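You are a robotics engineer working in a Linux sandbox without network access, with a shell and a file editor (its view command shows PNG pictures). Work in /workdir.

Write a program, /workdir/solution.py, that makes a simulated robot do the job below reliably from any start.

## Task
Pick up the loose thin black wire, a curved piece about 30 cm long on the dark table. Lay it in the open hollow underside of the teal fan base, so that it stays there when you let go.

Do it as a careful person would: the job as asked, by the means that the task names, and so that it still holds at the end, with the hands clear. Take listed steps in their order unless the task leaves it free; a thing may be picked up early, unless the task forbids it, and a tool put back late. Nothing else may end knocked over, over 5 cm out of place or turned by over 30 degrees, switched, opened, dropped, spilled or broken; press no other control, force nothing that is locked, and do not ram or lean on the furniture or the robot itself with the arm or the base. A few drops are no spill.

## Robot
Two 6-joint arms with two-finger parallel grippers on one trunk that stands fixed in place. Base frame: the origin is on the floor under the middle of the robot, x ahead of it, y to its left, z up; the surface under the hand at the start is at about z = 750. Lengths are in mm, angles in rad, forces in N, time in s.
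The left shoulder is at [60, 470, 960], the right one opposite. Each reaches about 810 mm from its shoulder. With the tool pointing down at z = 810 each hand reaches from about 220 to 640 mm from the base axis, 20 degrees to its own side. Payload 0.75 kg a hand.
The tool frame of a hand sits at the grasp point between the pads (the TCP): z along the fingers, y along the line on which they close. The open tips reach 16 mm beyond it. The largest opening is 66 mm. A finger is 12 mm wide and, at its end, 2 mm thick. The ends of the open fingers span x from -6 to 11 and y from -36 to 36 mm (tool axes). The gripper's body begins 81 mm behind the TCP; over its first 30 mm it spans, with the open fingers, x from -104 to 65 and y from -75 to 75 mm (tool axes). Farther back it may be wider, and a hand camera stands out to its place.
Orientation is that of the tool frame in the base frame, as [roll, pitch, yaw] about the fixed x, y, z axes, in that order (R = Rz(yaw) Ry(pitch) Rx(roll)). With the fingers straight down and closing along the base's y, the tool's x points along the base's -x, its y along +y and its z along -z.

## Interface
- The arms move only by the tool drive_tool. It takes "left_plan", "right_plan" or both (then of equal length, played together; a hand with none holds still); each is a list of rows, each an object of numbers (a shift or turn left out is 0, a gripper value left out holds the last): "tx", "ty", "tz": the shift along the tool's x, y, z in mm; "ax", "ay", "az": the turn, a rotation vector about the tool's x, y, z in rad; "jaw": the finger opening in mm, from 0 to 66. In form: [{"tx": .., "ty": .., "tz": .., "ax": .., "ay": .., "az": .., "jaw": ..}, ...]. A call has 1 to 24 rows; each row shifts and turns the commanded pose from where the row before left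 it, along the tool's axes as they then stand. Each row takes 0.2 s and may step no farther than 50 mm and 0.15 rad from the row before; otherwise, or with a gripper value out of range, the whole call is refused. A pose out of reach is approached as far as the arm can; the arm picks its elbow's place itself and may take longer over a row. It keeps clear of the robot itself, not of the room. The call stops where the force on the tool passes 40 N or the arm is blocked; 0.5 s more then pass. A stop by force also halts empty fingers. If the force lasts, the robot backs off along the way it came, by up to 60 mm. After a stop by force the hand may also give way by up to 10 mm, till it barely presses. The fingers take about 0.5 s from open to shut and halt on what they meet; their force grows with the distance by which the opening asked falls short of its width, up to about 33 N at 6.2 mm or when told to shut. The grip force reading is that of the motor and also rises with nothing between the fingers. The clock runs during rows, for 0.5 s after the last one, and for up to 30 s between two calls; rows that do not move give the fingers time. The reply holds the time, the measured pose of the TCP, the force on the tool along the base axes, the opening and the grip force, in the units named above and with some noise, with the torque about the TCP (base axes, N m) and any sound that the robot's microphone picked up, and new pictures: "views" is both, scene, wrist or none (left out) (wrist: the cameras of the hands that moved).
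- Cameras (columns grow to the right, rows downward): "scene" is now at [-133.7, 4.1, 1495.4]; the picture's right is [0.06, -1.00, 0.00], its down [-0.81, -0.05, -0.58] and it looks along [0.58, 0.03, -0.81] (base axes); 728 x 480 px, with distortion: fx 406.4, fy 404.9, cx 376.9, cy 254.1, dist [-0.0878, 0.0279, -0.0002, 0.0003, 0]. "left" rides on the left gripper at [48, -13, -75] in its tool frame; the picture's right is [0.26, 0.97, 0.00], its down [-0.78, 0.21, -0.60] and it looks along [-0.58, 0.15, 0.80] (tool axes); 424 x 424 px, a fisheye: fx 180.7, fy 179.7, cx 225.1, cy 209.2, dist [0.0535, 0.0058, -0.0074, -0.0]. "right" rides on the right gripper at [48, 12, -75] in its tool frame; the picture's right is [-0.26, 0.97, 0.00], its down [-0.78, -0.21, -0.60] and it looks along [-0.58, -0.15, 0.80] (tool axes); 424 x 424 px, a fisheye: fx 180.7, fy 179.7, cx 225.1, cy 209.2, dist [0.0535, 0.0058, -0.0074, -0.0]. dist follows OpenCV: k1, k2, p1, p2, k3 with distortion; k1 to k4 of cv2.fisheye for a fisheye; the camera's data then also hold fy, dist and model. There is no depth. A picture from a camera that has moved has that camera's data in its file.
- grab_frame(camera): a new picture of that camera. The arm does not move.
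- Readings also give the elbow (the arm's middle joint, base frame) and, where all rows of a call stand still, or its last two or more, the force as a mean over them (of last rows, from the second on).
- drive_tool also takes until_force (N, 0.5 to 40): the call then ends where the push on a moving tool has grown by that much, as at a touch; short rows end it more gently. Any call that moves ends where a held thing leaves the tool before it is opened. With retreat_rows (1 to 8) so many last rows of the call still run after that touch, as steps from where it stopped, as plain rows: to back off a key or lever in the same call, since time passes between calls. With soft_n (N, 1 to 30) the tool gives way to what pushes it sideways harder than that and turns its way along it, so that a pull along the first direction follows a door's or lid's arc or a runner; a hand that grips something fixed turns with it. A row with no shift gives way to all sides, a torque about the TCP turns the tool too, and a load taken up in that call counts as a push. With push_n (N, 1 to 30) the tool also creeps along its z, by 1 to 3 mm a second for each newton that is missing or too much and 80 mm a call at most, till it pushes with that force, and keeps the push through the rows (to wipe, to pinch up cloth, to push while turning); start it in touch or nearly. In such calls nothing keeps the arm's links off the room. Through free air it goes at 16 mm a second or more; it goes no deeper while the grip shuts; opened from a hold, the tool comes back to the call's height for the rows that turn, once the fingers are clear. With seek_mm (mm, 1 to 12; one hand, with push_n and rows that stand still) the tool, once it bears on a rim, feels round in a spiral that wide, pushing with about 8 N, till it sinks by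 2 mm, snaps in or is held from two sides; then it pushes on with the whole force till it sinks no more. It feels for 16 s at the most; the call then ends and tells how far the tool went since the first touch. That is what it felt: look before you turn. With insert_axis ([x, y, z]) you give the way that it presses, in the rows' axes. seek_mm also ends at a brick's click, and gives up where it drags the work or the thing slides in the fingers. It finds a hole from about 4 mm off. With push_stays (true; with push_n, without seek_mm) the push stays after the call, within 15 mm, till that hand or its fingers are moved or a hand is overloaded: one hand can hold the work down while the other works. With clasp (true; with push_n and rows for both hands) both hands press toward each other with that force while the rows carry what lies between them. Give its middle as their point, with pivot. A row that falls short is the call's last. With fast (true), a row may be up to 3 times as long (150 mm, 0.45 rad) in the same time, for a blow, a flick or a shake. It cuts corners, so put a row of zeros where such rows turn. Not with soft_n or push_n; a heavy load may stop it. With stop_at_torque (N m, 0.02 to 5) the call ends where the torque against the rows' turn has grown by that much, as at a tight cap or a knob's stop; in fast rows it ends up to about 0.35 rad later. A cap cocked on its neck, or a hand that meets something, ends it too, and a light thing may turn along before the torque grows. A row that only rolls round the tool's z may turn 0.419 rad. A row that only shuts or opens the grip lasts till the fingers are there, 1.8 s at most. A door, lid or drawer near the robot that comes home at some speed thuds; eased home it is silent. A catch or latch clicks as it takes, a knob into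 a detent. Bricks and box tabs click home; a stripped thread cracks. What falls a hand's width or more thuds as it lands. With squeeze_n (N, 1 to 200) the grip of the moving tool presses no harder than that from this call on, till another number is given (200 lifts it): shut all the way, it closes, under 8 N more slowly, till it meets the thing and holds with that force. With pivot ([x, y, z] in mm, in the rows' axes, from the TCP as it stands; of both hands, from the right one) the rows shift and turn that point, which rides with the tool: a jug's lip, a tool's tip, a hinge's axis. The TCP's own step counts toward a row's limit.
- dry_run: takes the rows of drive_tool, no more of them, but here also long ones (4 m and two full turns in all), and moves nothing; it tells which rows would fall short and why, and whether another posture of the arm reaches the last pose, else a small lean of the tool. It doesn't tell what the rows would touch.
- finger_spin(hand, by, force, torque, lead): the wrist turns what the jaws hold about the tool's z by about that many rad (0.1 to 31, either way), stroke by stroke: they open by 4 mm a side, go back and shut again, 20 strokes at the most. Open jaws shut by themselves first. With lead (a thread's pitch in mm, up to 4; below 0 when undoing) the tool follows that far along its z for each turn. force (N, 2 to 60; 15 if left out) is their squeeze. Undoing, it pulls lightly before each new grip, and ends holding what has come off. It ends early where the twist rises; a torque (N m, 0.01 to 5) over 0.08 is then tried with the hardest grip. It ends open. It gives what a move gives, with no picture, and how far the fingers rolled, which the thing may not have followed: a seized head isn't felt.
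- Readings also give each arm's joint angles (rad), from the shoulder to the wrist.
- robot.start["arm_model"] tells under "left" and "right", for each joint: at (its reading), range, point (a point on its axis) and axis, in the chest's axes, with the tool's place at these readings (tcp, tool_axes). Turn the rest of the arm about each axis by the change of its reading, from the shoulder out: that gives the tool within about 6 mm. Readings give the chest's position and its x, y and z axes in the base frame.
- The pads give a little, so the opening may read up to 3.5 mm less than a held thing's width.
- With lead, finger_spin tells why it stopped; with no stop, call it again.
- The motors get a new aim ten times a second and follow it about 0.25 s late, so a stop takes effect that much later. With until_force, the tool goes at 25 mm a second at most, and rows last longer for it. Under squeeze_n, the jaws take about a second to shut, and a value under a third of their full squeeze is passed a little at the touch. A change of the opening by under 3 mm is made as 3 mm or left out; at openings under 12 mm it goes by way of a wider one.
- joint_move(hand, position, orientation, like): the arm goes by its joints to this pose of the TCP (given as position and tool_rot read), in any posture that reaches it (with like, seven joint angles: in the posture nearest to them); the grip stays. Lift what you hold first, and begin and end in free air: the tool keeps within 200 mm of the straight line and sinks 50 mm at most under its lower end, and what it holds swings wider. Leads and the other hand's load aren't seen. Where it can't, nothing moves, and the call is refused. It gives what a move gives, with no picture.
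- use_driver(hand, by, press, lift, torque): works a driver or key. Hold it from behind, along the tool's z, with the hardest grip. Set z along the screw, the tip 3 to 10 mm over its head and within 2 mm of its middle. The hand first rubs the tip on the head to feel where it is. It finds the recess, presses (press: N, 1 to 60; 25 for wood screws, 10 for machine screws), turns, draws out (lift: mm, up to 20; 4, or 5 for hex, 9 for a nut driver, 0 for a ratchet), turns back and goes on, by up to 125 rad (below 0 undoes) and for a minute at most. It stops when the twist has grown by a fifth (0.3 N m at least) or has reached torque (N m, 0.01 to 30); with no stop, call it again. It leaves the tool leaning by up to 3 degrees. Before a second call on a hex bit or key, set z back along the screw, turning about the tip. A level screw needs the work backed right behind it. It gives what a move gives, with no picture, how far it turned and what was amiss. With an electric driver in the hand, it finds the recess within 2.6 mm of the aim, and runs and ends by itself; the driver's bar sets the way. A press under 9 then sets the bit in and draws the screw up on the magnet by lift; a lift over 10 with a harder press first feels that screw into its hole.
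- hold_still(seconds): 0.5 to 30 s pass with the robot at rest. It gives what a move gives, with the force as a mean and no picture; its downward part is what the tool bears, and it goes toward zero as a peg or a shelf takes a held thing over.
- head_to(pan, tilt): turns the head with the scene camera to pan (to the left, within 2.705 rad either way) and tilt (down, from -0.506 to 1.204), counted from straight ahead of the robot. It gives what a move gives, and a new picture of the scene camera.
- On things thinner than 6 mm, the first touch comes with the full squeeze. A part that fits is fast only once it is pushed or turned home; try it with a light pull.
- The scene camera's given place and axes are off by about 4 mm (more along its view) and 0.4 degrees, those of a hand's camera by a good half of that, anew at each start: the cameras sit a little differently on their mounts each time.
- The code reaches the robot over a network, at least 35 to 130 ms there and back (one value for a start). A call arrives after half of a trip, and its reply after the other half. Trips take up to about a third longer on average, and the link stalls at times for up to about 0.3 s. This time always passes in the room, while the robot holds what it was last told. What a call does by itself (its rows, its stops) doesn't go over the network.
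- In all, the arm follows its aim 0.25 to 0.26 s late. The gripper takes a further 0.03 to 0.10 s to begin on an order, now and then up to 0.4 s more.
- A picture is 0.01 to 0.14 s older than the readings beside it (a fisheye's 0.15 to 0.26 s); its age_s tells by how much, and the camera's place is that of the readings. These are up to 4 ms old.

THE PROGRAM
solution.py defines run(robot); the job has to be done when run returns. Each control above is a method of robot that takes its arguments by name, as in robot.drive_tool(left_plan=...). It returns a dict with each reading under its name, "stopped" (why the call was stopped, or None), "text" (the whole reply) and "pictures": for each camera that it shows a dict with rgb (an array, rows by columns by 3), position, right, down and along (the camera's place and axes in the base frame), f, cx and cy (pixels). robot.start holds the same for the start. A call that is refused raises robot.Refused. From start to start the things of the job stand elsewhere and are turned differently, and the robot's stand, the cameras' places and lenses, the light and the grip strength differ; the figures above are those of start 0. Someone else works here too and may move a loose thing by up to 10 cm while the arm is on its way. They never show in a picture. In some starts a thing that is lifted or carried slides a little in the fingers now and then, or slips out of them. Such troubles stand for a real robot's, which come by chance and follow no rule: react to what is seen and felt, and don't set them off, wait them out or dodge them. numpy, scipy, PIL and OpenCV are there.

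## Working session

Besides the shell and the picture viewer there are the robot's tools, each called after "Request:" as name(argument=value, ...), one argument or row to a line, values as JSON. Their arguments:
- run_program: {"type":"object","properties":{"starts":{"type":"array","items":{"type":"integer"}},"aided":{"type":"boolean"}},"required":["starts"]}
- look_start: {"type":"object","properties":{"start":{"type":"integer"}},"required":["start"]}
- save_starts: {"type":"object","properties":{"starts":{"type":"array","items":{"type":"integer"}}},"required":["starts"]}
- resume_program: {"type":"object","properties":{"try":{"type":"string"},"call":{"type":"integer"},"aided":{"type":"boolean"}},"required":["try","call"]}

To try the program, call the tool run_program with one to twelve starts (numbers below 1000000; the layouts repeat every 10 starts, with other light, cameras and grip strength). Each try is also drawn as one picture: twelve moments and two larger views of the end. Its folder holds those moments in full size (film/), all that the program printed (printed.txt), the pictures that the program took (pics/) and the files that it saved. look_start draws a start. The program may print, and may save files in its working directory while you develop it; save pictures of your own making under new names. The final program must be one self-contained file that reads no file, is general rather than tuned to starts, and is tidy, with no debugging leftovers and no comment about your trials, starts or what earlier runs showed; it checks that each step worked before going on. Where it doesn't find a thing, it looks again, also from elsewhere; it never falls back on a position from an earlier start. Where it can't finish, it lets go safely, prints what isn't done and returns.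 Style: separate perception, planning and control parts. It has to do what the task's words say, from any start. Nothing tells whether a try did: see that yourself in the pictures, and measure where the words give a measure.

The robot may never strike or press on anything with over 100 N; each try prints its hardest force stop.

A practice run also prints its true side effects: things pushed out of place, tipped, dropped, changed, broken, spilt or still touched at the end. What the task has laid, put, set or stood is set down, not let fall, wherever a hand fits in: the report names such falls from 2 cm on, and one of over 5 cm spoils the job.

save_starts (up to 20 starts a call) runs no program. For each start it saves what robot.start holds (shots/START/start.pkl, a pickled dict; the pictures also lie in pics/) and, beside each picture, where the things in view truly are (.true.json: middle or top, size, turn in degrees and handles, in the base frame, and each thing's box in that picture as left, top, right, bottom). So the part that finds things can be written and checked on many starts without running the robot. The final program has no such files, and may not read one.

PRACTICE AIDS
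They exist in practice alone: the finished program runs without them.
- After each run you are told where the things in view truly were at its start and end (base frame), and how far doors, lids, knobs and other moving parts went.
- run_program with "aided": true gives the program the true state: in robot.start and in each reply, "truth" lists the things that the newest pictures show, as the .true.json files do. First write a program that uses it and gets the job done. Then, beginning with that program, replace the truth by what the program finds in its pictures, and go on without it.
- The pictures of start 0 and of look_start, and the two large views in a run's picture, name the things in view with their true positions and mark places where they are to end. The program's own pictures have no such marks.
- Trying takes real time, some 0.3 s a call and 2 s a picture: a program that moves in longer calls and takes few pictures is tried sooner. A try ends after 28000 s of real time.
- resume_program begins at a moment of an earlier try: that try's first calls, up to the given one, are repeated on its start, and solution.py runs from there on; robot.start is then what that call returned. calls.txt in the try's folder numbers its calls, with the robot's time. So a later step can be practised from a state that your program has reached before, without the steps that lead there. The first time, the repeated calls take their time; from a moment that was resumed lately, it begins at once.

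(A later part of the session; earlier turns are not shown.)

View /workdir/tmp/m.png

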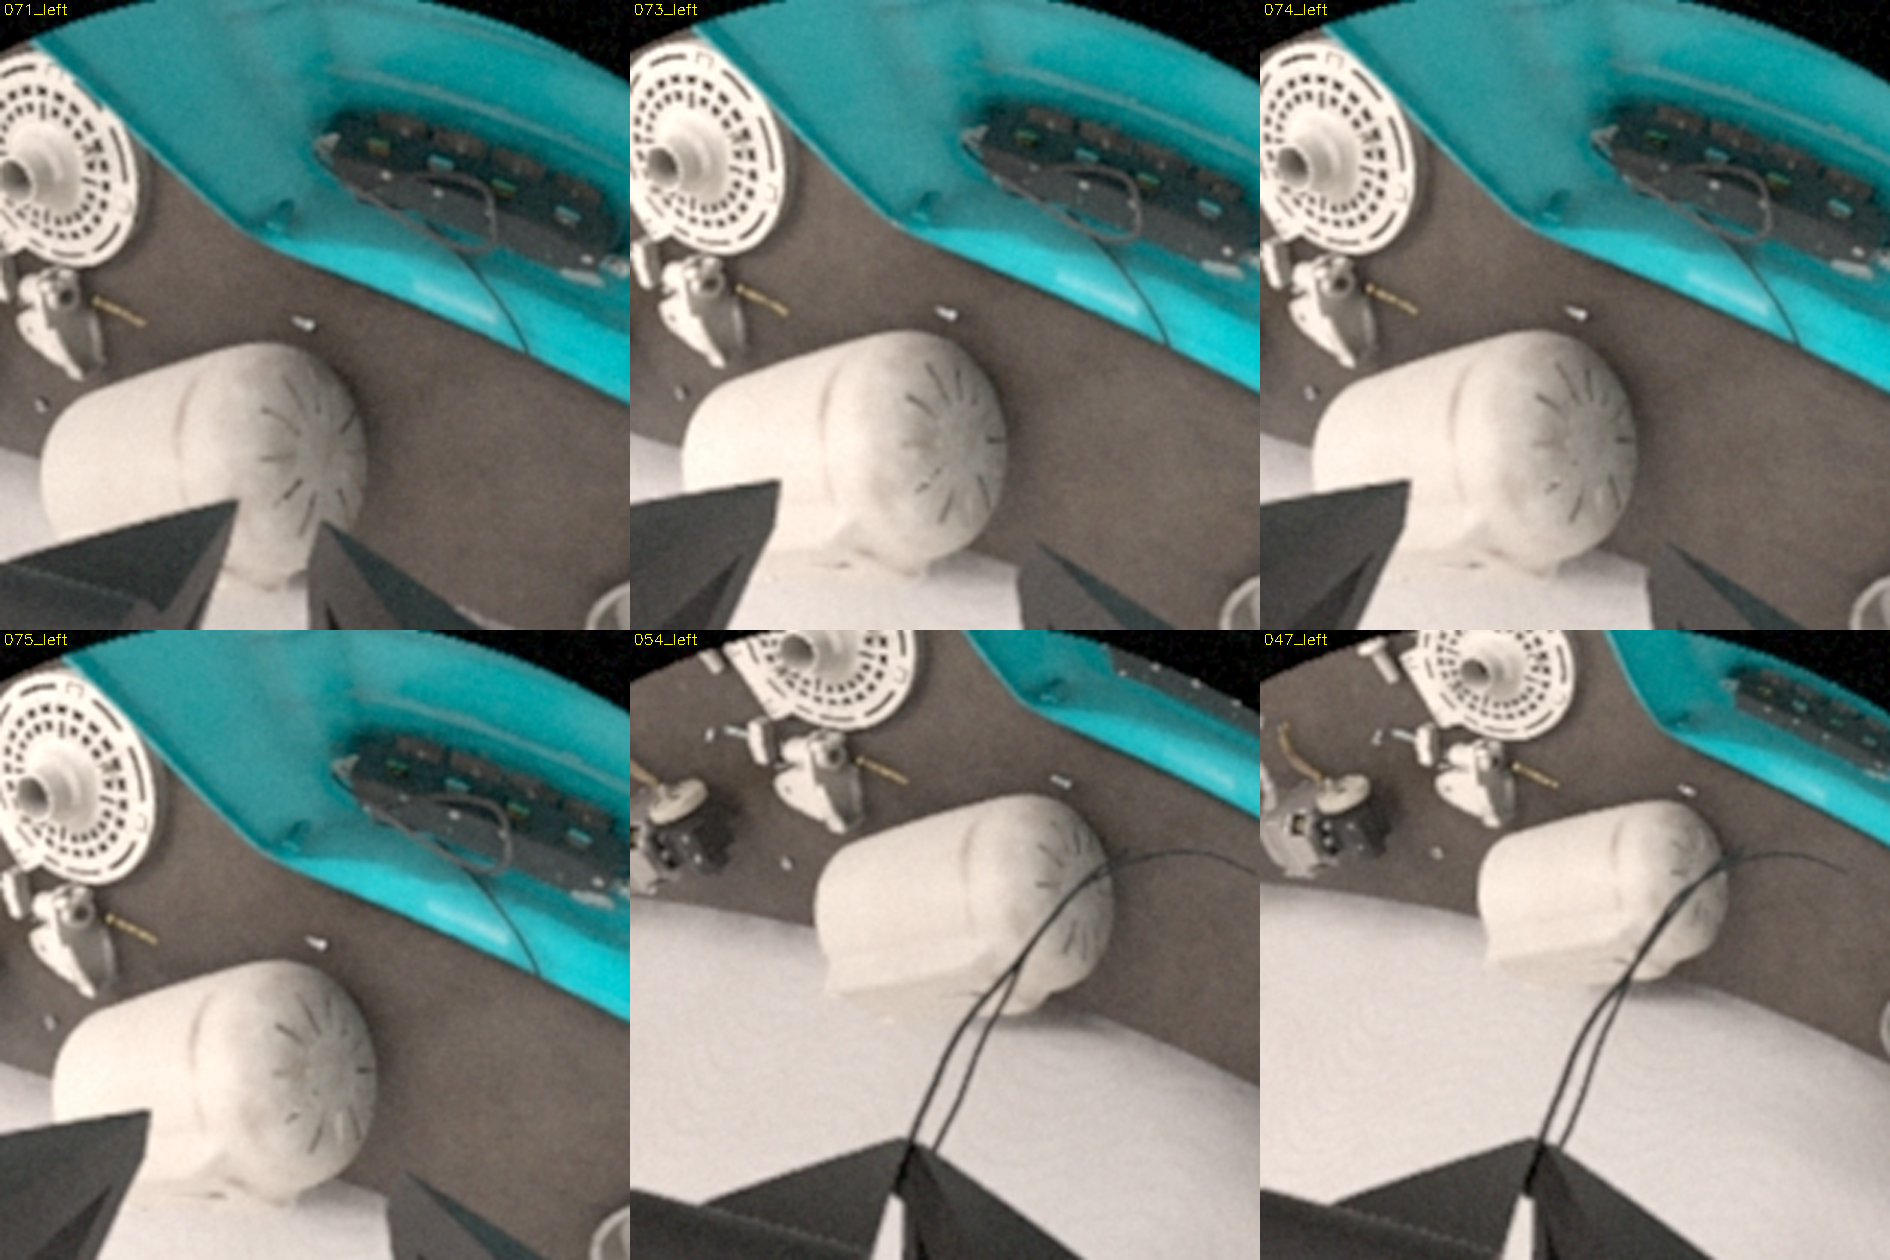

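View /workdir/runs/044_start144/film.png

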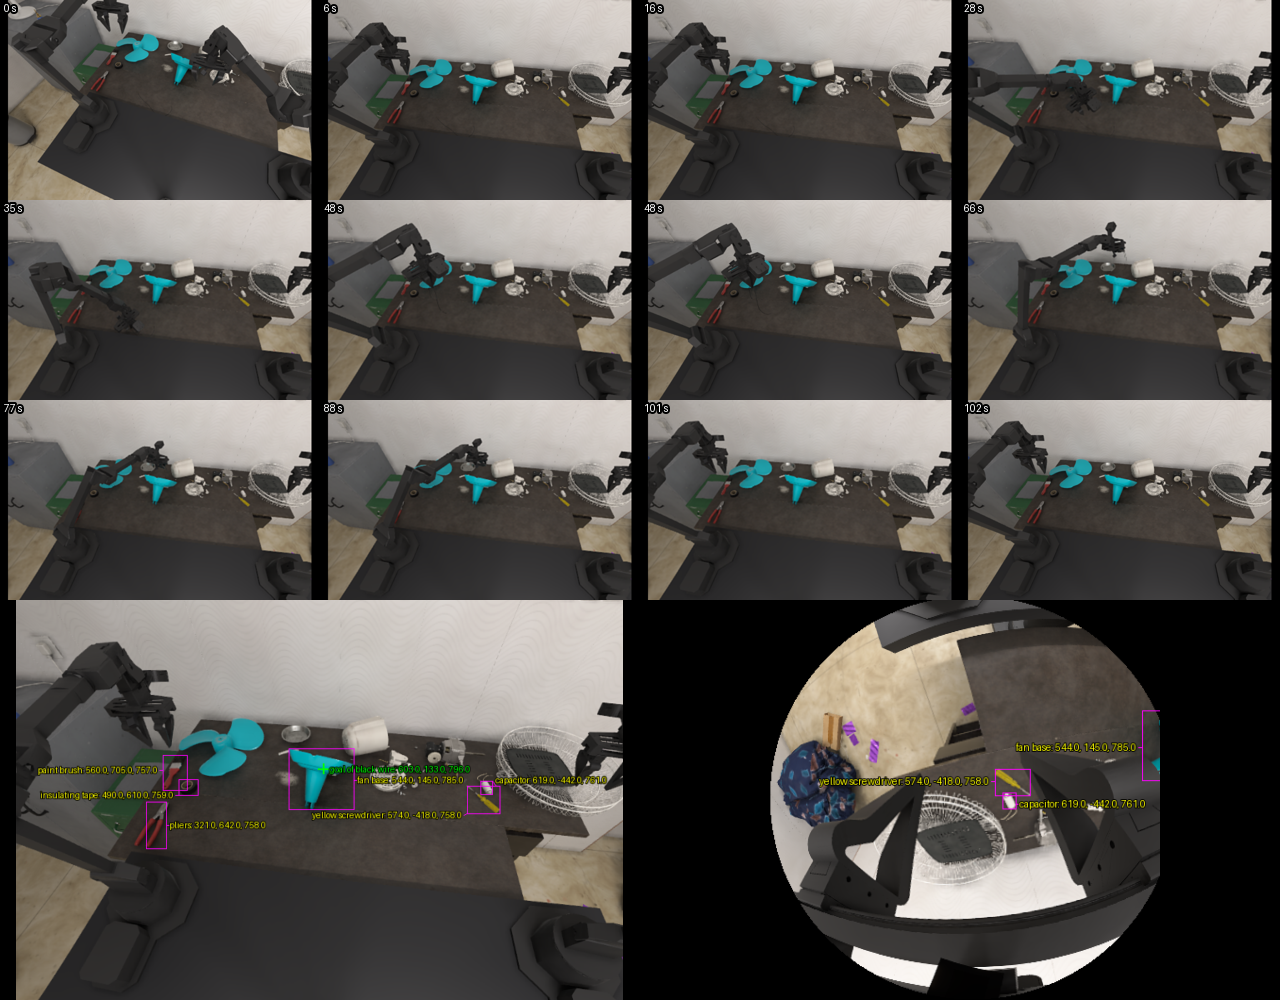

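```bash
cd /workdir && wc -l src/*.py solution.py && cat src/a_head.py src/g_job.py
```

```text
   115 src/a_head.py
   208 src/b_percept.py
   228 src/c_wire.py
    38 src/d_more.py
   326 src/e_plan.py
   232 src/f_control.py
   297 src/g_job.py
  1444 solution.py
  2888 total
"""Pick up the loose black wire and lay it in the hollow underside of the teal fan base.

The file has four parts: shapes, perception, planning and control.
Lengths are in mm and angles in rad, in the robot's base frame unless said otherwise.
"""
from collections import namedtuple
from contextlib import suppress
from itertools import combinations, product

import cv2
import numpy as np
from scipy import ndimage, sparse
from scipy.optimize import least_squares
from scipy.sparse import csgraph
from scipy.spatial import cKDTree
from scipy.spatial.transform import Rotation

# ======================================================================================
# Shapes
# ======================================================================================

TABLE_Z = 750.0
WIRE_LENGTH = 330.0
TIP = 16.0                   # how far the fingertips reach beyond the TCP
UP = np.array([0.0, 0.0, 1.0])

# The fan base rests on the end of its neck and on the low wall of its tray. Its own axes:
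# X runs down the slope of the tray, Y across it, Z out of the hollow.
BASE_TILT = np.radians(44.0)
BASE_MIDDLE_Z = TABLE_Z + 35.0
RIM_Z = 87.5
FLOOR_Z = 44.0


def unit(v):
    return v / (np.linalg.norm(v, axis=-1, keepdims=True) + 1e-12)


def outline(half_x, half_y, z, count, x=0.0, squareness=2.0, bulge=0.0):
    """A closed curve at height z: an ellipse, or a rounded rectangle with bulging sides."""
    angle = np.linspace(0.0, 2.0 * np.pi, count, endpoint=False)
    c, s = np.cos(angle), np.sin(angle)
    r = (np.abs(c) ** squareness + np.abs(s) ** squareness) ** (-1.0 / squareness)
    c, s = c * r, s * r
    return np.column_stack([x + half_x * c * (1.0 - bulge * s * s),
                            half_y * s * (1.0 - bulge * c * c), np.full(count, z)])


def grid(xs, ys, zs):
    return np.stack(np.meshgrid(xs, ys, zs, indexing="ij"), -1).reshape(-1, 3).astype(float)


def tray_rings(count):
    """The tray's wall as rings, from the rim down to the floor."""
    return np.array([outline(119, 95, RIM_Z, count, squareness=12, bulge=0.075),
                     outline(114, 87, 71, count, squareness=10, bulge=0.075),
                     outline(107, 78, 55, count, squareness=8, bulge=0.06),
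                     outline(92, 61, FLOOR_Z, count, squareness=2.6)])


def neck_rings(count):
    return np.array([outline(46, 36, 52, count, x=-46), outline(21, 17, -64, count, x=-42),
                     outline(8, 11, -84, count, x=-40)])


RIM = tray_rings(96)[0]
TRAY = np.vstack([RIM, *tray_rings(48)[1:]])
NECK = np.vstack(neck_rings(20))
SWITCH = np.array([[45, 75], [-53, 53], [FLOOR_Z, 71]], float)      # the speed switch in the hollow

# The hand with its fingers nearly shut, as boxes in tool axes. Each comes with the part of the
# usual clearance that it can do without, since the pose is known best at the fingertips.
HAND = [(np.array(box, float), spare) for box, spare in [
    ([[-6, 8], [-8, 8], [0, TIP]], 12.0),
    ([[-10, 12], [-20, 20], [-22, 0]], 8.0),
    ([[-16, 18], [-38, 38], [-81, -22]], 4.0),
    ([[-26, 26], [-75, 75], [-108, -76]], 0.0),      # rail
    ([[-34, 34], [-40, 40], [-108, -81]], 0.0),
    ([[30, 65], [-26, 26], [-92, -68]], 0.0),        # camera
    ([[-106, -30], [-24, 24], [-140, -86]], 0.0),    # bracket
    ([[-32, 32], [-32, 32], [-220, -108]], 0.0)]]    # wrist

# The plate that carries the arms overhangs the table: its front and top, from a shoulder.
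PLATE_AHEAD = 121.0
PLATE_BELOW = 127.0
PLATE_ROOM = 64.0            # how far ahead of it an upright hand can reach the table


def finger_bodies(opening):
    """The corners of the two fingers in tool axes, with a small margin."""
    for side in (-1.0, 1.0):
        inner = opening / 2.0 - 1.5
        yield np.vstack([grid([-6, 9], side * np.array([inner, inner + 6]), [TIP + 1.5]),
                         grid([-17, 19], side * np.array([inner, inner + 39]), [-26, -81])])


class Base(namedtuple("Base", "x y yaw")):
    """Where the fan base lies. Its hollow faces upward and toward yaw."""

    def place(self, points):
        """From the fan base's own axes to the base frame."""
        turn = Rotation.from_euler("yz", [BASE_TILT, self.yaw]).as_matrix()
        return np.asarray(points, float) @ turn.T + [self.x, self.y, BASE_MIDDLE_Z]

    def local(self, points):
        """From the base frame to the fan base's own axes."""
        turn = Rotation.from_euler("yz", [BASE_TILT, self.yaw]).as_matrix()
        return (np.asarray(points, float) - [self.x, self.y, BASE_MIDDLE_Z]) @ turn

    def spot(self, ahead, left, height):
        """The point so far ahead of its middle, to its left, and above the table."""
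        c, s = np.cos(self.yaw), np.sin(self.yaw)
        return np.array([self.x + c * ahead - s * left, self.y + s * ahead + c * left, TABLE_Z + height])


ATTEMPTS = 7
TABLE_CORNERS = (170.0, -700.0), (760.0, 700.0)
TABLE_PLACES = [(430.0, 100.0), (430.0, -250.0), (430.0, 420.0), (620.0, 0.0)]      # where the head looks
NEAR_PLACES = [(300.0, 200.0), (300.0, -50.0), (320.0, 420.0), (500.0, 330.0), (480.0, -80.0)]   # and a hand


class Job:
    """Finds, picks up and lays in the wire, and checks each of these steps."""

    def __init__(self, robot):
        self.rig = Rig(robot)
        self.clearance = Clearance()
        self.arm = self.base = self.tail_costs = None
        self.grip = None            # how the wire is pinched, while the fingers hold it
        self.way_out = []           # the poses by which the hand came into a narrow place
        self.trail = None           # where the wire has lain or may have fallen
        self.blanks = []            # where the fingers found no wire

    def do(self):
        trouble = None
        for _ in range(ATTEMPTS):
            try:
                self.withdraw()
                self.find_base()
                if self.grip is None:
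                    self.choose_arm()
                    self.pick_up(self.find_wire())
                self.lay_in()
                self.inspect()
                return
            except Setback as setback:
                trouble = setback
                print(f"Trying again: {setback}.")
                if isinstance(setback, Slip) and self.grip is not None:
                    self.grip, self.trail = None, resample(np.array([self.grip.pose, self.arm.pose()])[:, :3], 40.0)
        raise NotDone(trouble)

    # ---- Looking ---------------------------------------------------------------------

    def find_base(self):
        for arm in self.rig.arms.values():
            if arm is self.arm and self.grip is not None:
                arm.park(self.grip.hang + 170.0)
            else:
                arm.park()
        for place in TABLE_PLACES:
            self.rig.face(place)
            self.base = find_base(self.rig.look("scene"))
            if self.base is not None:
                return
        raise NotDone("the fan base is not to be seen")

    def base_has_moved(self, view):
        """Whether a picture of the head camera speaks against the fan base's known pose."""
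        if not faces_base(view, self.base):
            return False
        seen, match = track_base(view, self.base)
        return match < 0.6 or np.abs(seen.place(RIM) - self.base.place(RIM)).max() > 15.0

    def choose_arm(self):
        """Take the arm on the fan base's side, or the other one if that cannot reach into it."""
        for arm in sorted(self.rig.arms.values(), key=lambda arm: -self.base.y * arm.kinematics.shoulder[1]):
            plans = {tail: plan_lay(self.base, arm.kinematics, self.clearance, 0.62 * WIRE_LENGTH, tail)
                     for tail in (1, -1)}
            if any(plan.is_safe() for plan in plans.values()):
                least = min(plan.cost for plan in plans.values())
                self.arm = arm
                self.tail_costs = {tail: min(plan.cost - least, 25.0) for tail, plan in plans.items()}
                return
        raise NotDone("no hand can reach into the fan base's hollow")

    def strands_in(self, camera, low, high, cell):
        view = self.rig.look(camera)
        for part in (TRAY, NECK):
            view.hide(self.base.place(part))
        return view, list(filter(self.may_be_wire, wires_on_table(view, low, high, cell)))

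    def may_be_wire(self, wire):
        """Seams and the rims of other things show like short pieces of the wire, so these count
        only near where it has been."""
        near = self.trail is None or distance_to(wire, self.trail) < 120.0
        return wire.worth > 200.0 or near and all(distance_to(wire, [blank]) > 12.0 for blank in self.blanks)

    def courses(self):
        """Points of the table that are worth a look with the hand's camera, the likeliest first."""
        for place in TABLE_PLACES:
            self.arm.park()
            self.rig.face(place)
            course = likely_course(*self.strands_in("scene", *TABLE_CORNERS, 1.8))
            if course is not None:
                yield course
        for x, y, *_ in NEAR_PLACES if self.trail is None else resample(self.trail, 130.0):
            yield grid(x + np.linspace(-70, 70, 5), y + np.linspace(-90, 90, 5), [TABLE_Z])

    def find_wire(self):
        """Search till the wire is plain to see. A crumpled one may show only in pieces: then the
        likeliest piece will do."""
        pieces = []
        for course in self.courses():
            pieces += self.trace(course)
            plain = list(filter(is_plain, pieces))
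            if plain:
                return max(plain, key=lambda wire: length_of(wire.line))
        if not pieces:
            raise NotDone("the wire is not to be seen on the table")
        return max(pieces, key=likeness)

    def trace(self, course):
        """Follow up a course with the hand's camera, till the whole wire is seen.
        Returns the strands that are like it."""
        pieces, tried = [], []
        while course is not None and len(tried) < 4:
            tried.append(plan_survey(course, self.arm.eye, self.base, self.arm.kinematics, self.clearance, tried))
            self.arm.travel(tried[-1], jaw=66.0)
            middle = course.mean(0)
            view, wires = self.strands_in(self.arm.hand, middle - 280.0, middle + 280.0, 1.2)
            wires.sort(key=likeness, reverse=True)
            pieces += [wire for wire in wires if likeness(wire) > 2.2 and wire.worth > 40.0]
            course = likely_course(view, wires)
            if any(is_plain(wire) and length_of(wire.line) > 0.9 * WIRE_LENGTH for wire in pieces):
                break
        return pieces

    # ---- Picking up ------------------------------------------------------------------

    def choose_grip(self, wire):
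        grips = plan_grips(wire, self.base, self.arm.kinematics, self.clearance, self.tail_costs, len(self.blanks))
        for grip in grips[:60:3]:
            deeper = grip.pose - [4.0, 0.0, 6.0, 0.0, 0.0, 0.0]
            if self.arm.can_pass([self.arm.at_height(TRAVEL_HEIGHT, grip.pose), backed_off(deeper, 110.0), deeper]):
                return grip
        self.blanks.append(wire.line[len(wire.line) // 2])
        raise Setback("the hand finds no room to grip the wire")

    def pick_up(self, wire):
        arm = self.arm
        self.trail = wire.line
        grip = self.choose_grip(wire)
        arm.travel(backed_off(grip.pose, 150.0), jaw=SIGHT_OPENING)
        if self.base_has_moved(self.rig.look("scene")):
            raise Setback("the fan base has been moved")
        self.way_out = [backed_off(grip.pose, 150.0)]
        wire, pose = self.take_hold(wire, grip.pose)
        self.grip = grip._replace(pose=pose)
        arm.move(backed_off(pose, 70.0), step=10.0)
        self.way_out = []
        arm.move(arm.at_height(grip.hang + 140.0), step=25.0)
        view = self.rig.look("scene")
        squeeze = arm.squeeze()
        if squeeze < EMPTY or squeeze > SHUT and wire_shift(view, wire, wire.line.mean(0), 200.0, 1.8) is not None:
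            raise Slip("the wire stayed behind")
        if self.base_has_moved(view):
            raise Setback("the fan base has been moved")

    def take_hold(self, wire, pose):
        """Aim with the hand's camera and pinch, till the wire is held. Returns the wire and the
        pose as they were last aimed at."""
        arm = self.arm
        for misses in range(4):
            for distance, cell in ((60.0, 0.9), (20.0, 0.7)):
                arm.move(backed_off(pose, distance), step=15.0, within=6.0, jaw=SIGHT_OPENING)
                shift = wire_shift(self.rig.look(arm.hand), wire, pose[:3], 85.0, cell)
                if shift is None:
                    if misses and self.came_along(pose):
                        return wire, pose
                    raise Setback("the wire is not where it was seen")
                wire, pose = wire._replace(line=wire.line + shift), pose + [*shift, 0.0, 0.0, 0.0]
            if self.lift_off(pose):
                return wire, pose
        self.blanks.append(pose[:3])
        raise Setback("the fingers get no hold of the wire")

    def lift_off(self, pose):
        """Pinch the wire and lift it a little. If it is not held firmly, put it down again."""
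        arm = self.arm
        arm.move(backed_off(pose, 12.0), step=8.0, within=4.0, jaw=TOUCH_OPENING)
        pinched = arm.touch_table() and arm.pinch()
        with suppress(Slip):
            arm.move(backed_off(pose, 28.0), step=6.0, within=12.0)
            if pinched and arm.squeeze() > 0.8 * FIRM:
                return True
        arm.move(backed_off(pose, 12.0), step=8.0, within=6.0)
        arm.open_to(RELEASE_OPENING)
        return False

    def came_along(self, pose):
        """Whether a wire that is missing after a pinch clings to a pad. The fingers shut on it;
        it then stays at their tips as they rise."""
        arm, seen = self.arm, []
        arm.shut()
        for distance in (70.0, 110.0, 150.0):
            arm.move(backed_off(pose, distance), step=15.0)
            seen.append(arm.strand_at_tips(self.rig.look(arm.hand).rgb.mean(2)))
        return np.mean(seen) > 0.14

    # ---- Laying in -------------------------------------------------------------------

    def lay_in(self):
        arm, kinematics = self.arm, self.arm.kinematics
        plan = plan_lay(self.base, kinematics, self.clearance, self.grip.hang, self.grip.tail)
        if not plan.is_safe():
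            raise Setback("the hand cannot reach into the hollow")
        for pose in plan_carry(arm.pose(), plan.poses[0], self.grip.hang, self.base, kinematics, self.clearance):
            arm.move(pose, step=22.0, turn=0.09, stops=1)
        way = self.approach(plan.poses)
        for _ in range(6):
            if self.set_down(way):
                return
            arm.shut()          # a squeeze lets the wire spring off the pad that it clings to
            way = way[-4:]
        raise NotDone("the wire clings to a finger")

    def approach(self, stops):
        """Come down over the hollow till the hand's camera has confirmed where it is.
        Returns the rest of the way, corrected for how the hand truly stands."""
        arm, kinematics = self.arm, self.arm.kinematics
        self.way_out = [stops[0]]
        offset = hand_offset(self.sight(), self.base, arm.pose()[:3])
        way = between(stops[1:-1], stops[2:], 3).reshape(-1, 6)
        pose = stops[1] if offset is None else corrected(stops[1:2], offset, kinematics)[0]
        for k, gap in enumerate(self.clearance.of_hand(self.base, kinematics, way[:3])):
            arm.move(pose, step=12.0, turn=0.05, within=10.0)
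            self.way_out.append(pose)
            view = self.sight()
            offset = hand_offset(view, self.base, arm.pose()[:3])
            if offset is not None:
                return corrected(way[k:], offset, kinematics)
            if gap < 55.0 or faces_base(view, self.base):
                break
            pose = way[k]
        raise Setback("the fan base is not where it was seen")

    def sight(self):
        """A view from the hand, with a check that the fingers still hold the wire."""
        if self.arm.squeeze() < EMPTY and self.arm.tips_look_bare():
            raise Slip("the wire slipped out of the fingers")
        return self.rig.look(self.arm.hand)

    def set_down(self, way):
        """Lower the wire along these poses, let go and come up a little. Returns whether the wire
        has left the fingers."""
        arm, depth = self.arm, len(self.way_out) + len(way) - 4
        with suppress(Slip):
            for pose in way:
                arm.move(pose, step=6.0, turn=0.03, within=9.0)
                self.way_out.append(pose)
        arm.open_to(RELEASE_OPENING)
        self.grip = None
        self.withdraw(depth)
        return not arm.wire_clings()

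    def inspect(self):
        """Get clear, and check from the hand and from the head that none of the wire has come out
        over the rim."""
        middle = self.base.spot(60.0, 0.0, 0.0)
        self.trail = self.base.place(RIM)
        hangs_out = hangs_over_rim(self.rig.look(self.arm.hand), self.base, self.arm.pose()[:3])
        wires = self.strands_in(self.arm.hand, middle - 240.0, middle + 240.0, 1.2)[1]
        self.withdraw()
        self.arm.park()
        wires += self.strands_in("scene", middle - 300.0, middle + 300.0, 1.8)[1]
        for wire in filter(is_plain, wires):
            if distance_to(wire, self.base.place(RIM)) < 45.0:
                self.trail = wire.line
                raise Setback("the wire has not stayed in the hollow")
        if hangs_out:
            raise NotDone("a piece too short to be gripped hangs over the rim")

    # ---- Getting clear ---------------------------------------------------------------

    def withdraw(self, left=0):
        """Leave a narrow place by the way in, till so many of its poses are left."""
        while len(self.way_out) > left:
            self.arm.move(self.way_out[-1], step=8.0, turn=0.04, within=12.0, stops=3)
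            self.way_out.pop()

    def give_up(self):
        """Get clear, and put back on the table what the fingers still hold."""
        self.withdraw()
        if self.grip is not None:
            arm, grip = self.arm, self.grip
            arm.move(arm.at_height(grip.hang + 150.0), stops=2)
            arm.move(arm.at_height(grip.hang + 150.0, grip.pose), step=22.0, stops=2)
            arm.move(backed_off(grip.pose, 18.0), step=12.0, within=8.0, stops=1)
            arm.open_to(SIGHT_OPENING)
        if self.arm is not None:
            self.arm.park()


def run(robot):
    job = Job(robot)
    try:
        job.do()
    except (NotDone, robot.Refused) as reason:
        print(f"Not done: the wire is not known to lie in the fan base, because {reason}.")
        with suppress(Setback, NotDone, robot.Refused):
            job.give_up()
```

```bash
cd /workdir && ls src && cat src/e_*.py
```

```text
a_head.py
b_percept.py
c_wire.py
d_more.py
e_plan.py
f_control.py
g_job.py
# ======================================================================================
# Planning
# ======================================================================================
# A pose is a row of six numbers: the fingertips' place, the horizontal vector by which the hand
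# leans from upright (its length is the angle), and the hand's yaw. Paths run straight between poses.

FINGERS_DOWN = np.diag([-1.0, 1.0, -1.0])


def leaning(lean):
    return Rotation.from_rotvec(np.column_stack([-lean[:, 1], lean[:, 0], np.zeros(len(lean))]))


def tool_frames(poses):
    """The TCPs and the tool axes (as columns) of these poses."""
    poses = np.atleast_2d(poses)
    axes = (leaning(poses[:, 3:5]) * Rotation.from_rotvec(poses[:, 5:] * UP)).as_matrix() @ FINGERS_DOWN
    return poses[:, :3] - TIP * axes[:, :, 2], axes


def between(first, last, count):
    """count poses after first, up to last; the new axis comes before the last one."""
    share = np.arange(1, count + 1)[:, None] / count
    return first[..., None, :] * (1 - share) + last[..., None, :] * share


class Kinematics:
    """One arm: a turning shoulder, two links and a spherical wrist."""

    def __init__(self, start, hand):
        model = start["arm_model"][hand]
        points = np.array(model["point"], float)
        upper = points[3] - points[1]
        self.shoulder = points[1] + start["chest position"]
        self.upper = np.linalg.norm(upper)
        self.fore = np.linalg.norm(points[5] - points[3])
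        self.hand = np.linalg.norm(np.array(model["tcp"]) - points[5])
        slope = np.arctan2(np.cross(UP, upper) @ model["axis"][1], upper[2])
        self.steepest = model["range"][1][1] + slope - model["at"][1]
        self.most_bend, self.most_roll = model["range"][5][1], model["range"][6][1]

    def solve(self, tcp, axes):
        wrist = tcp - self.hand * axes[:, :, 2]
        x, y, z = (wrist - self.shoulder).T
        heading, span = np.arctan2(y, x), np.sqrt(x * x + y * y + z * z)
        slope = np.arctan2(np.hypot(x, y), z) - np.arccos(np.clip(
            (self.upper ** 2 + span ** 2 - self.fore ** 2) / (2 * self.upper * span), -1, 1))
        elbow = self.shoulder + self.upper * np.column_stack(
            [np.sin(slope) * np.cos(heading), np.sin(slope) * np.sin(heading), np.cos(slope)])
        fore = unit(wrist - elbow)
        level = np.column_stack([-np.sin(heading), np.cos(heading), np.zeros(len(heading))])
        hinge = unit(np.cross(fore, axes[:, :, 2]))

        def angle(a, b, about):
            return np.arctan2(np.sum(np.cross(a, b) * about, 1), np.sum(a * b, 1))

        return dict(wrist=wrist, elbow=elbow, heading=heading, span=span, slope=slope,
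                    twist=angle(level, hinge, fore), bend=angle(fore, axes[:, :, 2], hinge),
                    roll=angle(hinge, axes[:, :, 1], axes[:, :, 2]))

    def strain(self, poses):
        """By how much (roughly in mm) each pose lies outside what the arm reaches with ease.
        Near full stretch the joints' friction reads as a large force, so that is left out."""
        arm = self.solve(*tool_frames(poses))
        wound = np.abs(arm["heading"] - np.atleast_2d(poses)[:, 5])
        excess = [arm["span"] - (self.upper + self.fore - 32.0), 170.0 - arm["span"],
                  300.0 * (arm["slope"] - (self.steepest - 0.08)),
                  100.0 * (arm["bend"] - (self.most_bend - 0.3)), 100.0 * (0.25 - arm["bend"]),
                  100.0 * (np.abs(arm["twist"]) - 1.2),
                  100.0 * (np.maximum(np.abs(arm["roll"]), wound) - (self.most_roll - 0.25))]
        return np.maximum(excess, 0.0).sum(0)

    def stretch(self, poses):
        """By how much the arm is longer than it need be to move smoothly."""
        return np.maximum(self.solve(*tool_frames(poses))["span"] - 0.89 * (self.upper + self.fore), 0.0)

    def pose_of(self, tcp, axes):
        back = -axes[:, 2]
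        lean = unit(back[:2]) * np.arccos(np.clip(back[2], -1, 1))
        upright = leaning(lean[None]).as_matrix()[0].T @ axes @ FINGERS_DOWN
        arm = self.solve(tcp[None], axes[None])
        wound = arm["heading"][0] - arm["roll"][0]
        yaw = wound + wrapped(np.arctan2(upright[1, 0], upright[0, 0]) - wound)
        return np.array([*(tcp + TIP * axes[:, 2]), *lean, yaw])

    def heading_to(self, place):
        return np.arctan2(place[1] - self.shoulder[1], place[0] - self.shoulder[0])


def wrapped(angle):
    return (angle + np.pi) % (2.0 * np.pi) - np.pi


class Clearance:
    """How far the hand keeps from the fan base."""
    CELL, HALF = 4.0, 240.0

    def __init__(self):
        surface = [grid(*(np.arange(low, high, 3.0) for low, high in SWITCH))]
        tray = tray_rings(300)
        for rings in (np.concatenate([tray, tray[-1:] * [0, 0, 1]]), neck_rings(100)):
            surface += [between(a, b, 40).reshape(-1, 3) for a, b in zip(rings[:-1], rings[1:])] + [rings[0]]
        free = np.ones((int(2 * self.HALF / self.CELL) + 1,) * 3, bool)
        free[self.cells(np.vstack(surface))] = False
        self.field = (ndimage.distance_transform_edt(free) * self.CELL).astype(np.float32)
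        skins = []
        for box, spare in HAND:
            points = grid(*(np.linspace(low, high, int((high - low) / 18.0) + 2) for low, high in box))
            skin = points[((points == box[:, 0]) | (points == box[:, 1])).any(1)]
            skins.append(np.column_stack([skin, np.full(len(skin), spare)]))
        self.skin, self.spare = np.vstack(skins)[:, :3], np.vstack(skins)[:, 3]

    def cells(self, local):
        index = np.rint((np.clip(local, -self.HALF, self.HALF) + self.HALF) / self.CELL).astype(int)
        return index[..., 0], index[..., 1], index[..., 2]

    def of_points(self, base, points):
        return self.field[self.cells(base.local(points))]

    def hand_points(self, poses):
        tcp, axes = tool_frames(poses)
        return tcp[:, None] + self.skin @ axes.transpose(0, 2, 1)

    def of_hand(self, base, kinematics, poses):
        arm = kinematics.solve(*tool_frames(poses))
        forearm = self.of_points(base, between(arm["elbow"], arm["wrist"], 8)).min(1) - 45.0
        return np.minimum((self.of_points(base, self.hand_points(poses)) + self.spare).min(1), forearm)


def minimise(cost, centre, spread, rounds=14, count=160):
    """Cross-entropy search. cost takes rows of unknowns; returns the best row and its cost."""
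    random = np.random.default_rng(0)
    rows = np.vstack([centre, centre + spread * random.standard_normal((2 * count, len(centre)))])
    for _ in range(rounds):
        costs = cost(rows)
        best = rows[np.argsort(costs)[:count // 8]]
        scatter = 1.8 * np.cov(best.T) + np.diag((0.01 * np.asarray(spread)) ** 2)
        rows = np.vstack([best, random.multivariate_normal(best.mean(0), scatter, count)])
    return best[0], costs.min()


# The fingertips' way into the hollow: places (ahead of the fan base's middle, to its left, above
# the table), each with the slack by which it may give way to reach and clearance. The heights
# grow by the given share of the length that hangs from the fingers.
LAY_STOPS = np.array([
    [[64.0, 0.0, 150.0], [14.0, 5.0, 4.0]],      # the hanging wire has passed over the rim
    [[70.0, 0.0, 55.0], [3.0, 3.0, 2.0]],        # its ends hang just above the hollow's floor
    [[68.0, 0.0, 66.0], [6.0, 6.0, 4.0]],        # they have settled behind the switch
    [[64.0, 0.0, 66.0], [10.0, 10.0, 4.5]]])     # the whole wire lies in the hollow
# A hand that cannot get behind the switch comes straight down over the trough in front of it.
# Ends that caught behind the switch would tip the rest of the wire out over the low rim.
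TROUGH_STOPS = np.array([
    LAY_STOPS[0],
    [[100.0, 0.0, 55.0], [3.0, 3.0, 2.0]],
    [[111.0, 0.0, 62.0], [2.0, 4.0, 4.0]],
    [[98.0, 0.0, 66.0], [3.0, 8.0, 4.5]]])
HANG_SHARES = np.array([1.0, 1.0, 0.5, 0.0])
# A wire held near one end lands long before its tail does. The hand first holds back, so that
# the long end still comes down behind the switch.
LONG_HANG = 240.0
LONG_HANG_SHIFTS = np.array([0.0, -0.4, -0.4, 0.4])
SWITCH_FRONT = 101.0
OVER_HOLLOW = np.array([120.0, 52.0])            # the farthest that a stop may give way

# hang: the longer length of wire from the fingers; tail: 1 if the shorter one leaves them in the
# direction of the hand's yaw, else -1.
Grip = namedtuple("Grip", "pose hang tail")


class LayPlan(namedtuple("LayPlan", "poses clearance strain cost")):
    def is_safe(self):
        return self.clearance >= 15.0 and self.strain <= 10.0


def plan_lay(base, kinematics, clearance, hang, tail):
    """The poses that lower the hanging wire into the hollow, with the hand leaning and turned
    so that it keeps clear of the rim and within the arm's reach."""
    heading = kinematics.heading_to(base.spot(*LAY_STOPS[-1, 0]))

    def posed(rows):
        return np.column_stack([base.spot(*rows[:, :3].T).T, rows[:, 3:]])

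    def measures(ways):
        poses = ways.reshape(-1, 6)
        return (clearance.of_hand(base, kinematics, poses).reshape(len(ways), -1).min(1),
                kinematics.strain(poses).reshape(len(ways), -1).max(1))

    def hazard(ways):
        gap, strain = measures(ways)
        return np.maximum([32.0, 22.0, 18.0] - gap[:, None], 0.0) @ [2.0, 4.0, 30.0] + 10.0 * strain

    def settle(stops, stop, yaw, guess, neighbours, **effort):
        """The best row for one stop, given the rows of the stops next to it."""
        place, slack = stops[stop]
        place = place + hang * HANG_SHARES[stop] * UP

        def cost(rows):
            poses = posed(rows)
            total = (hazard(poses[:, None]) + np.sum(((rows[:, :3] - place) / slack) ** 2, 1)
                     + 6.0 * np.sum(rows[:, 3:5] ** 2, 1) + 6.0 * (rows[:, 5] - yaw) ** 2
                     + 0.3 * kinematics.stretch(poses)
                     + 20.0 * np.maximum(np.abs(rows[:, :2]) - OVER_HOLLOW, 0.0).sum(1))
            for other in neighbours:
                total += hazard(between(poses, posed(other[None]), 6)[:, :-1])
                total += 20.0 * np.sum((rows[:, 3:] - other[3:]) ** 2, 1)
            return total

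        start = np.array([*(place + slack * [1.5, 0.0, 2.5]), *guess])
        return minimise(cost, start, np.array([*2 * slack, 0.3, 0.3, 0.4]), **effort)

    def outward(yaw):
        """A short tail sticks out sideways. It must land neither in the neck nor beyond the low rim."""
        return tail * np.cos(yaw - base.yaw)

    # The fingers close across the tray, so that the wire curls across it too.
    last, ends = len(LAY_STOPS) - 1, []
    for flip in (0.0, np.pi):
        yaw = heading + wrapped(base.yaw + flip - heading)
        stops = LAY_STOPS.copy()
        ahead = np.clip(hang - WIRE_LENGTH / 2.0, 0.0, 60.0) * (0.12 - 0.22 * outward(yaw))
        stops[:, 0, 0] += ahead * (LONG_HANG_SHIFTS if hang > LONG_HANG else 1.0)
        ends.append((*settle(stops, last, yaw, [0.0, 0.0, yaw], [], rounds=24, count=280), yaw, stops))
    row, total, yaw, stops = min(ends, key=lambda end: end[1])
    if row[0] > SWITCH_FRONT:
        stops = TROUGH_STOPS
        row, total = settle(stops, last, yaw, row[3:], [], rounds=24, count=280)
        total += 40.0 + 30.0 * outward(yaw)
    rows = [row]
    for stop in range(last - 1, -1, -1):
        rows.insert(0, settle(stops, stop, yaw, rows[0][3:], rows[:1])[0])
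    for stop in (2, 1, 0):
        rows[stop], least = settle(stops, stop, yaw, rows[stop][3:], rows[max(stop - 1, 0):stop] + [rows[stop + 1]])
        total += least
    poses = posed(np.array(rows))
    gap, strain = measures(between(poses[:-1], poses[1:], 6).reshape(1, -1, 6))
    return LayPlan(poses, gap[0], strain[0], total)


def plan_carry(first, last, hang, base, kinematics, clearance):
    """The poses that bring the hanging wire over the hollow: straight, or round the high rim."""
    ways = [np.array([last])]
    for side in (-185.0, 185.0):
        beside = 0.3 * first + 0.7 * last
        beside[:3] = base.spot(70.0, side, last[2] - TABLE_Z)
        ways.append(np.array([beside, last]))

    def cost(way):
        poses = between(np.vstack([first, way[:-1]]), way, 24).reshape(-1, 6)
        gap = clearance.of_points(base, poses[:, None, :3] - np.array([[hang], [hang - 40.0]]) * UP).min()
        return (length_of(np.vstack([first, way])[:, :3]) + 30.0 * max(35.0 - gap, 0.0)
                + 20.0 * kinematics.strain(poses).max())

    return min(ways, key=cost)


def course_of(line):
    """The arc length and the direction at each point of a wire's line."""
    arc = np.concatenate([[0.0], np.cumsum(np.linalg.norm(np.diff(line, axis=0), axis=1))])
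    along = ndimage.gaussian_filter1d(np.gradient(line, axis=0), 2.0, axis=0, mode="nearest")
    return arc, np.arctan2(along[:, 1], along[:, 0])


def plan_grips(wire, base, kinematics, clearance, tail_costs, failures):
    """Ways to pinch the wire as near its middle as there is room for, the best first.
    Upright fingers pinch more surely, which counts for more after each failure."""
    arc, direction = course_of(wire.line)
    unseen = max(WIRE_LENGTH - arc[-1], 0.0)
    grips, costs, lean_cost = [], [], 60.0 + 150.0 * failures
    for index in np.flatnonzero((arc > 8.0) & (arc < arc[-1] - 8.0))[::2]:
        place, along = wire.line[index], direction[index]
        heading = kinematics.heading_to(place)
        hang = max(arc[index], arc[-1] - arc[index]) + unseen
        for flip in (0.0, np.pi):
            yaw = heading + wrapped(along + flip - heading)
            tail = 1 if (arc[index] > arc[-1] / 2.0) == (flip == 0.0) else -1
            for lean in (0.0, -0.2, 0.2, -0.4, 0.4):      # only along the wire: both tips stay down
                pose = np.array([*place[:2], TABLE_Z, lean * np.cos(along), lean * np.sin(along), yaw])
                grips.append(Grip(pose, hang, tail))
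                costs.append(0.5 * hang + lean_cost * abs(lean) + 2.0 * abs(yaw - heading) + tail_costs[tail])
    if not grips:
        return []
    poses = np.array([grip.pose for grip in grips])
    way = np.stack([backed_off(poses, distance) for distance in (0.0, 30.0, 60.0, 110.0, 160.0)], 1).reshape(-1, 6)
    gap = clearance.of_hand(base, kinematics, way).reshape(len(poses), -1).min(1)
    strain = kinematics.strain(way).reshape(len(poses), -1).max(1)
    plate_gap = poses[:, 0] + 60.0 * poses[:, 3] - (kinematics.shoulder[0] + PLATE_AHEAD)
    costs = costs + 3.0 * np.maximum(32.0 - gap, 0.0) + 3.0 * np.maximum(PLATE_ROOM - plate_gap, 0.0) + 5.0 * strain
    return [grips[k] for k in np.argsort(costs) if gap[k] > 18.0 and strain[k] < 12.0]


def corrected(poses, offset, kinematics):
    """The poses to command so that a hand which stands off its readings truly takes these."""
    shift, turn = offset
    return [kinematics.pose_of(pose[:3] - shift - TIP * axes[:, 2], axes)
            for pose, axes in zip(poses, turn.T @ tool_frames(poses)[1])]


def backed_off(poses, distance):
    """The poses drawn back along the fingers."""
    result = np.array(poses, float)
    result[..., :3] -= distance * tool_frames(poses)[1][:, :, 2].reshape(result[..., :3].shape)
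    return result


def plan_survey(points, eye, base, kinematics, clearance, tried):
    """A pose from which the hand's camera sees these points of the table past its fingers,
    unlike the poses tried already. eye is that camera's view in tool axes."""
    middle = 0.5 * (points.min(0) + points.max(0))
    heading = kinematics.heading_to(middle)
    poses = np.array([[middle[0] + ahead * np.cos(yaw), middle[1] + ahead * np.sin(yaw), TABLE_Z + height,
                       lean * np.cos(yaw), lean * np.sin(yaw), yaw]
                      for yaw in heading + np.linspace(-2.4, 2.4, 25) for ahead in np.arange(-40.0, 161.0, 25.0)
                      for height in (140.0, 180.0, 220.0, 260.0) for lean in (0.0, 0.3)])
    tcp, axes = tool_frames(poses)
    seen = (points[None, ::3] - tcp[:, None]) @ axes
    margin = eye.sample(ndimage.distance_transform_edt(np.pad(eye.clear, 1))[1:-1, 1:-1], eye.project(seen))
    plate_gap = poses[:, 0] - (kinematics.shoulder[0] + PLATE_AHEAD)
    costs = (6.0 * np.maximum(32.0 - margin, 0.0).mean(1) + 0.1 * np.linalg.norm(seen - eye.position, axis=2).mean(1)
             + 3.0 * np.abs(poses[:, 5] - heading) + 10.0 * np.linalg.norm(poses[:, 3:5], axis=1)
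             + 5.0 * kinematics.strain(poses) + np.maximum(PLATE_ROOM - plate_gap, 0.0)
             + 5.0 * np.maximum(55.0 - clearance.of_hand(base, kinematics, poses), 0.0))
    for pose in tried:
        costs += 25.0 * np.maximum(0.7 - np.abs(poses[:, 5] - pose[5]), 0.0)
    return poses[costs.argmin()]
```

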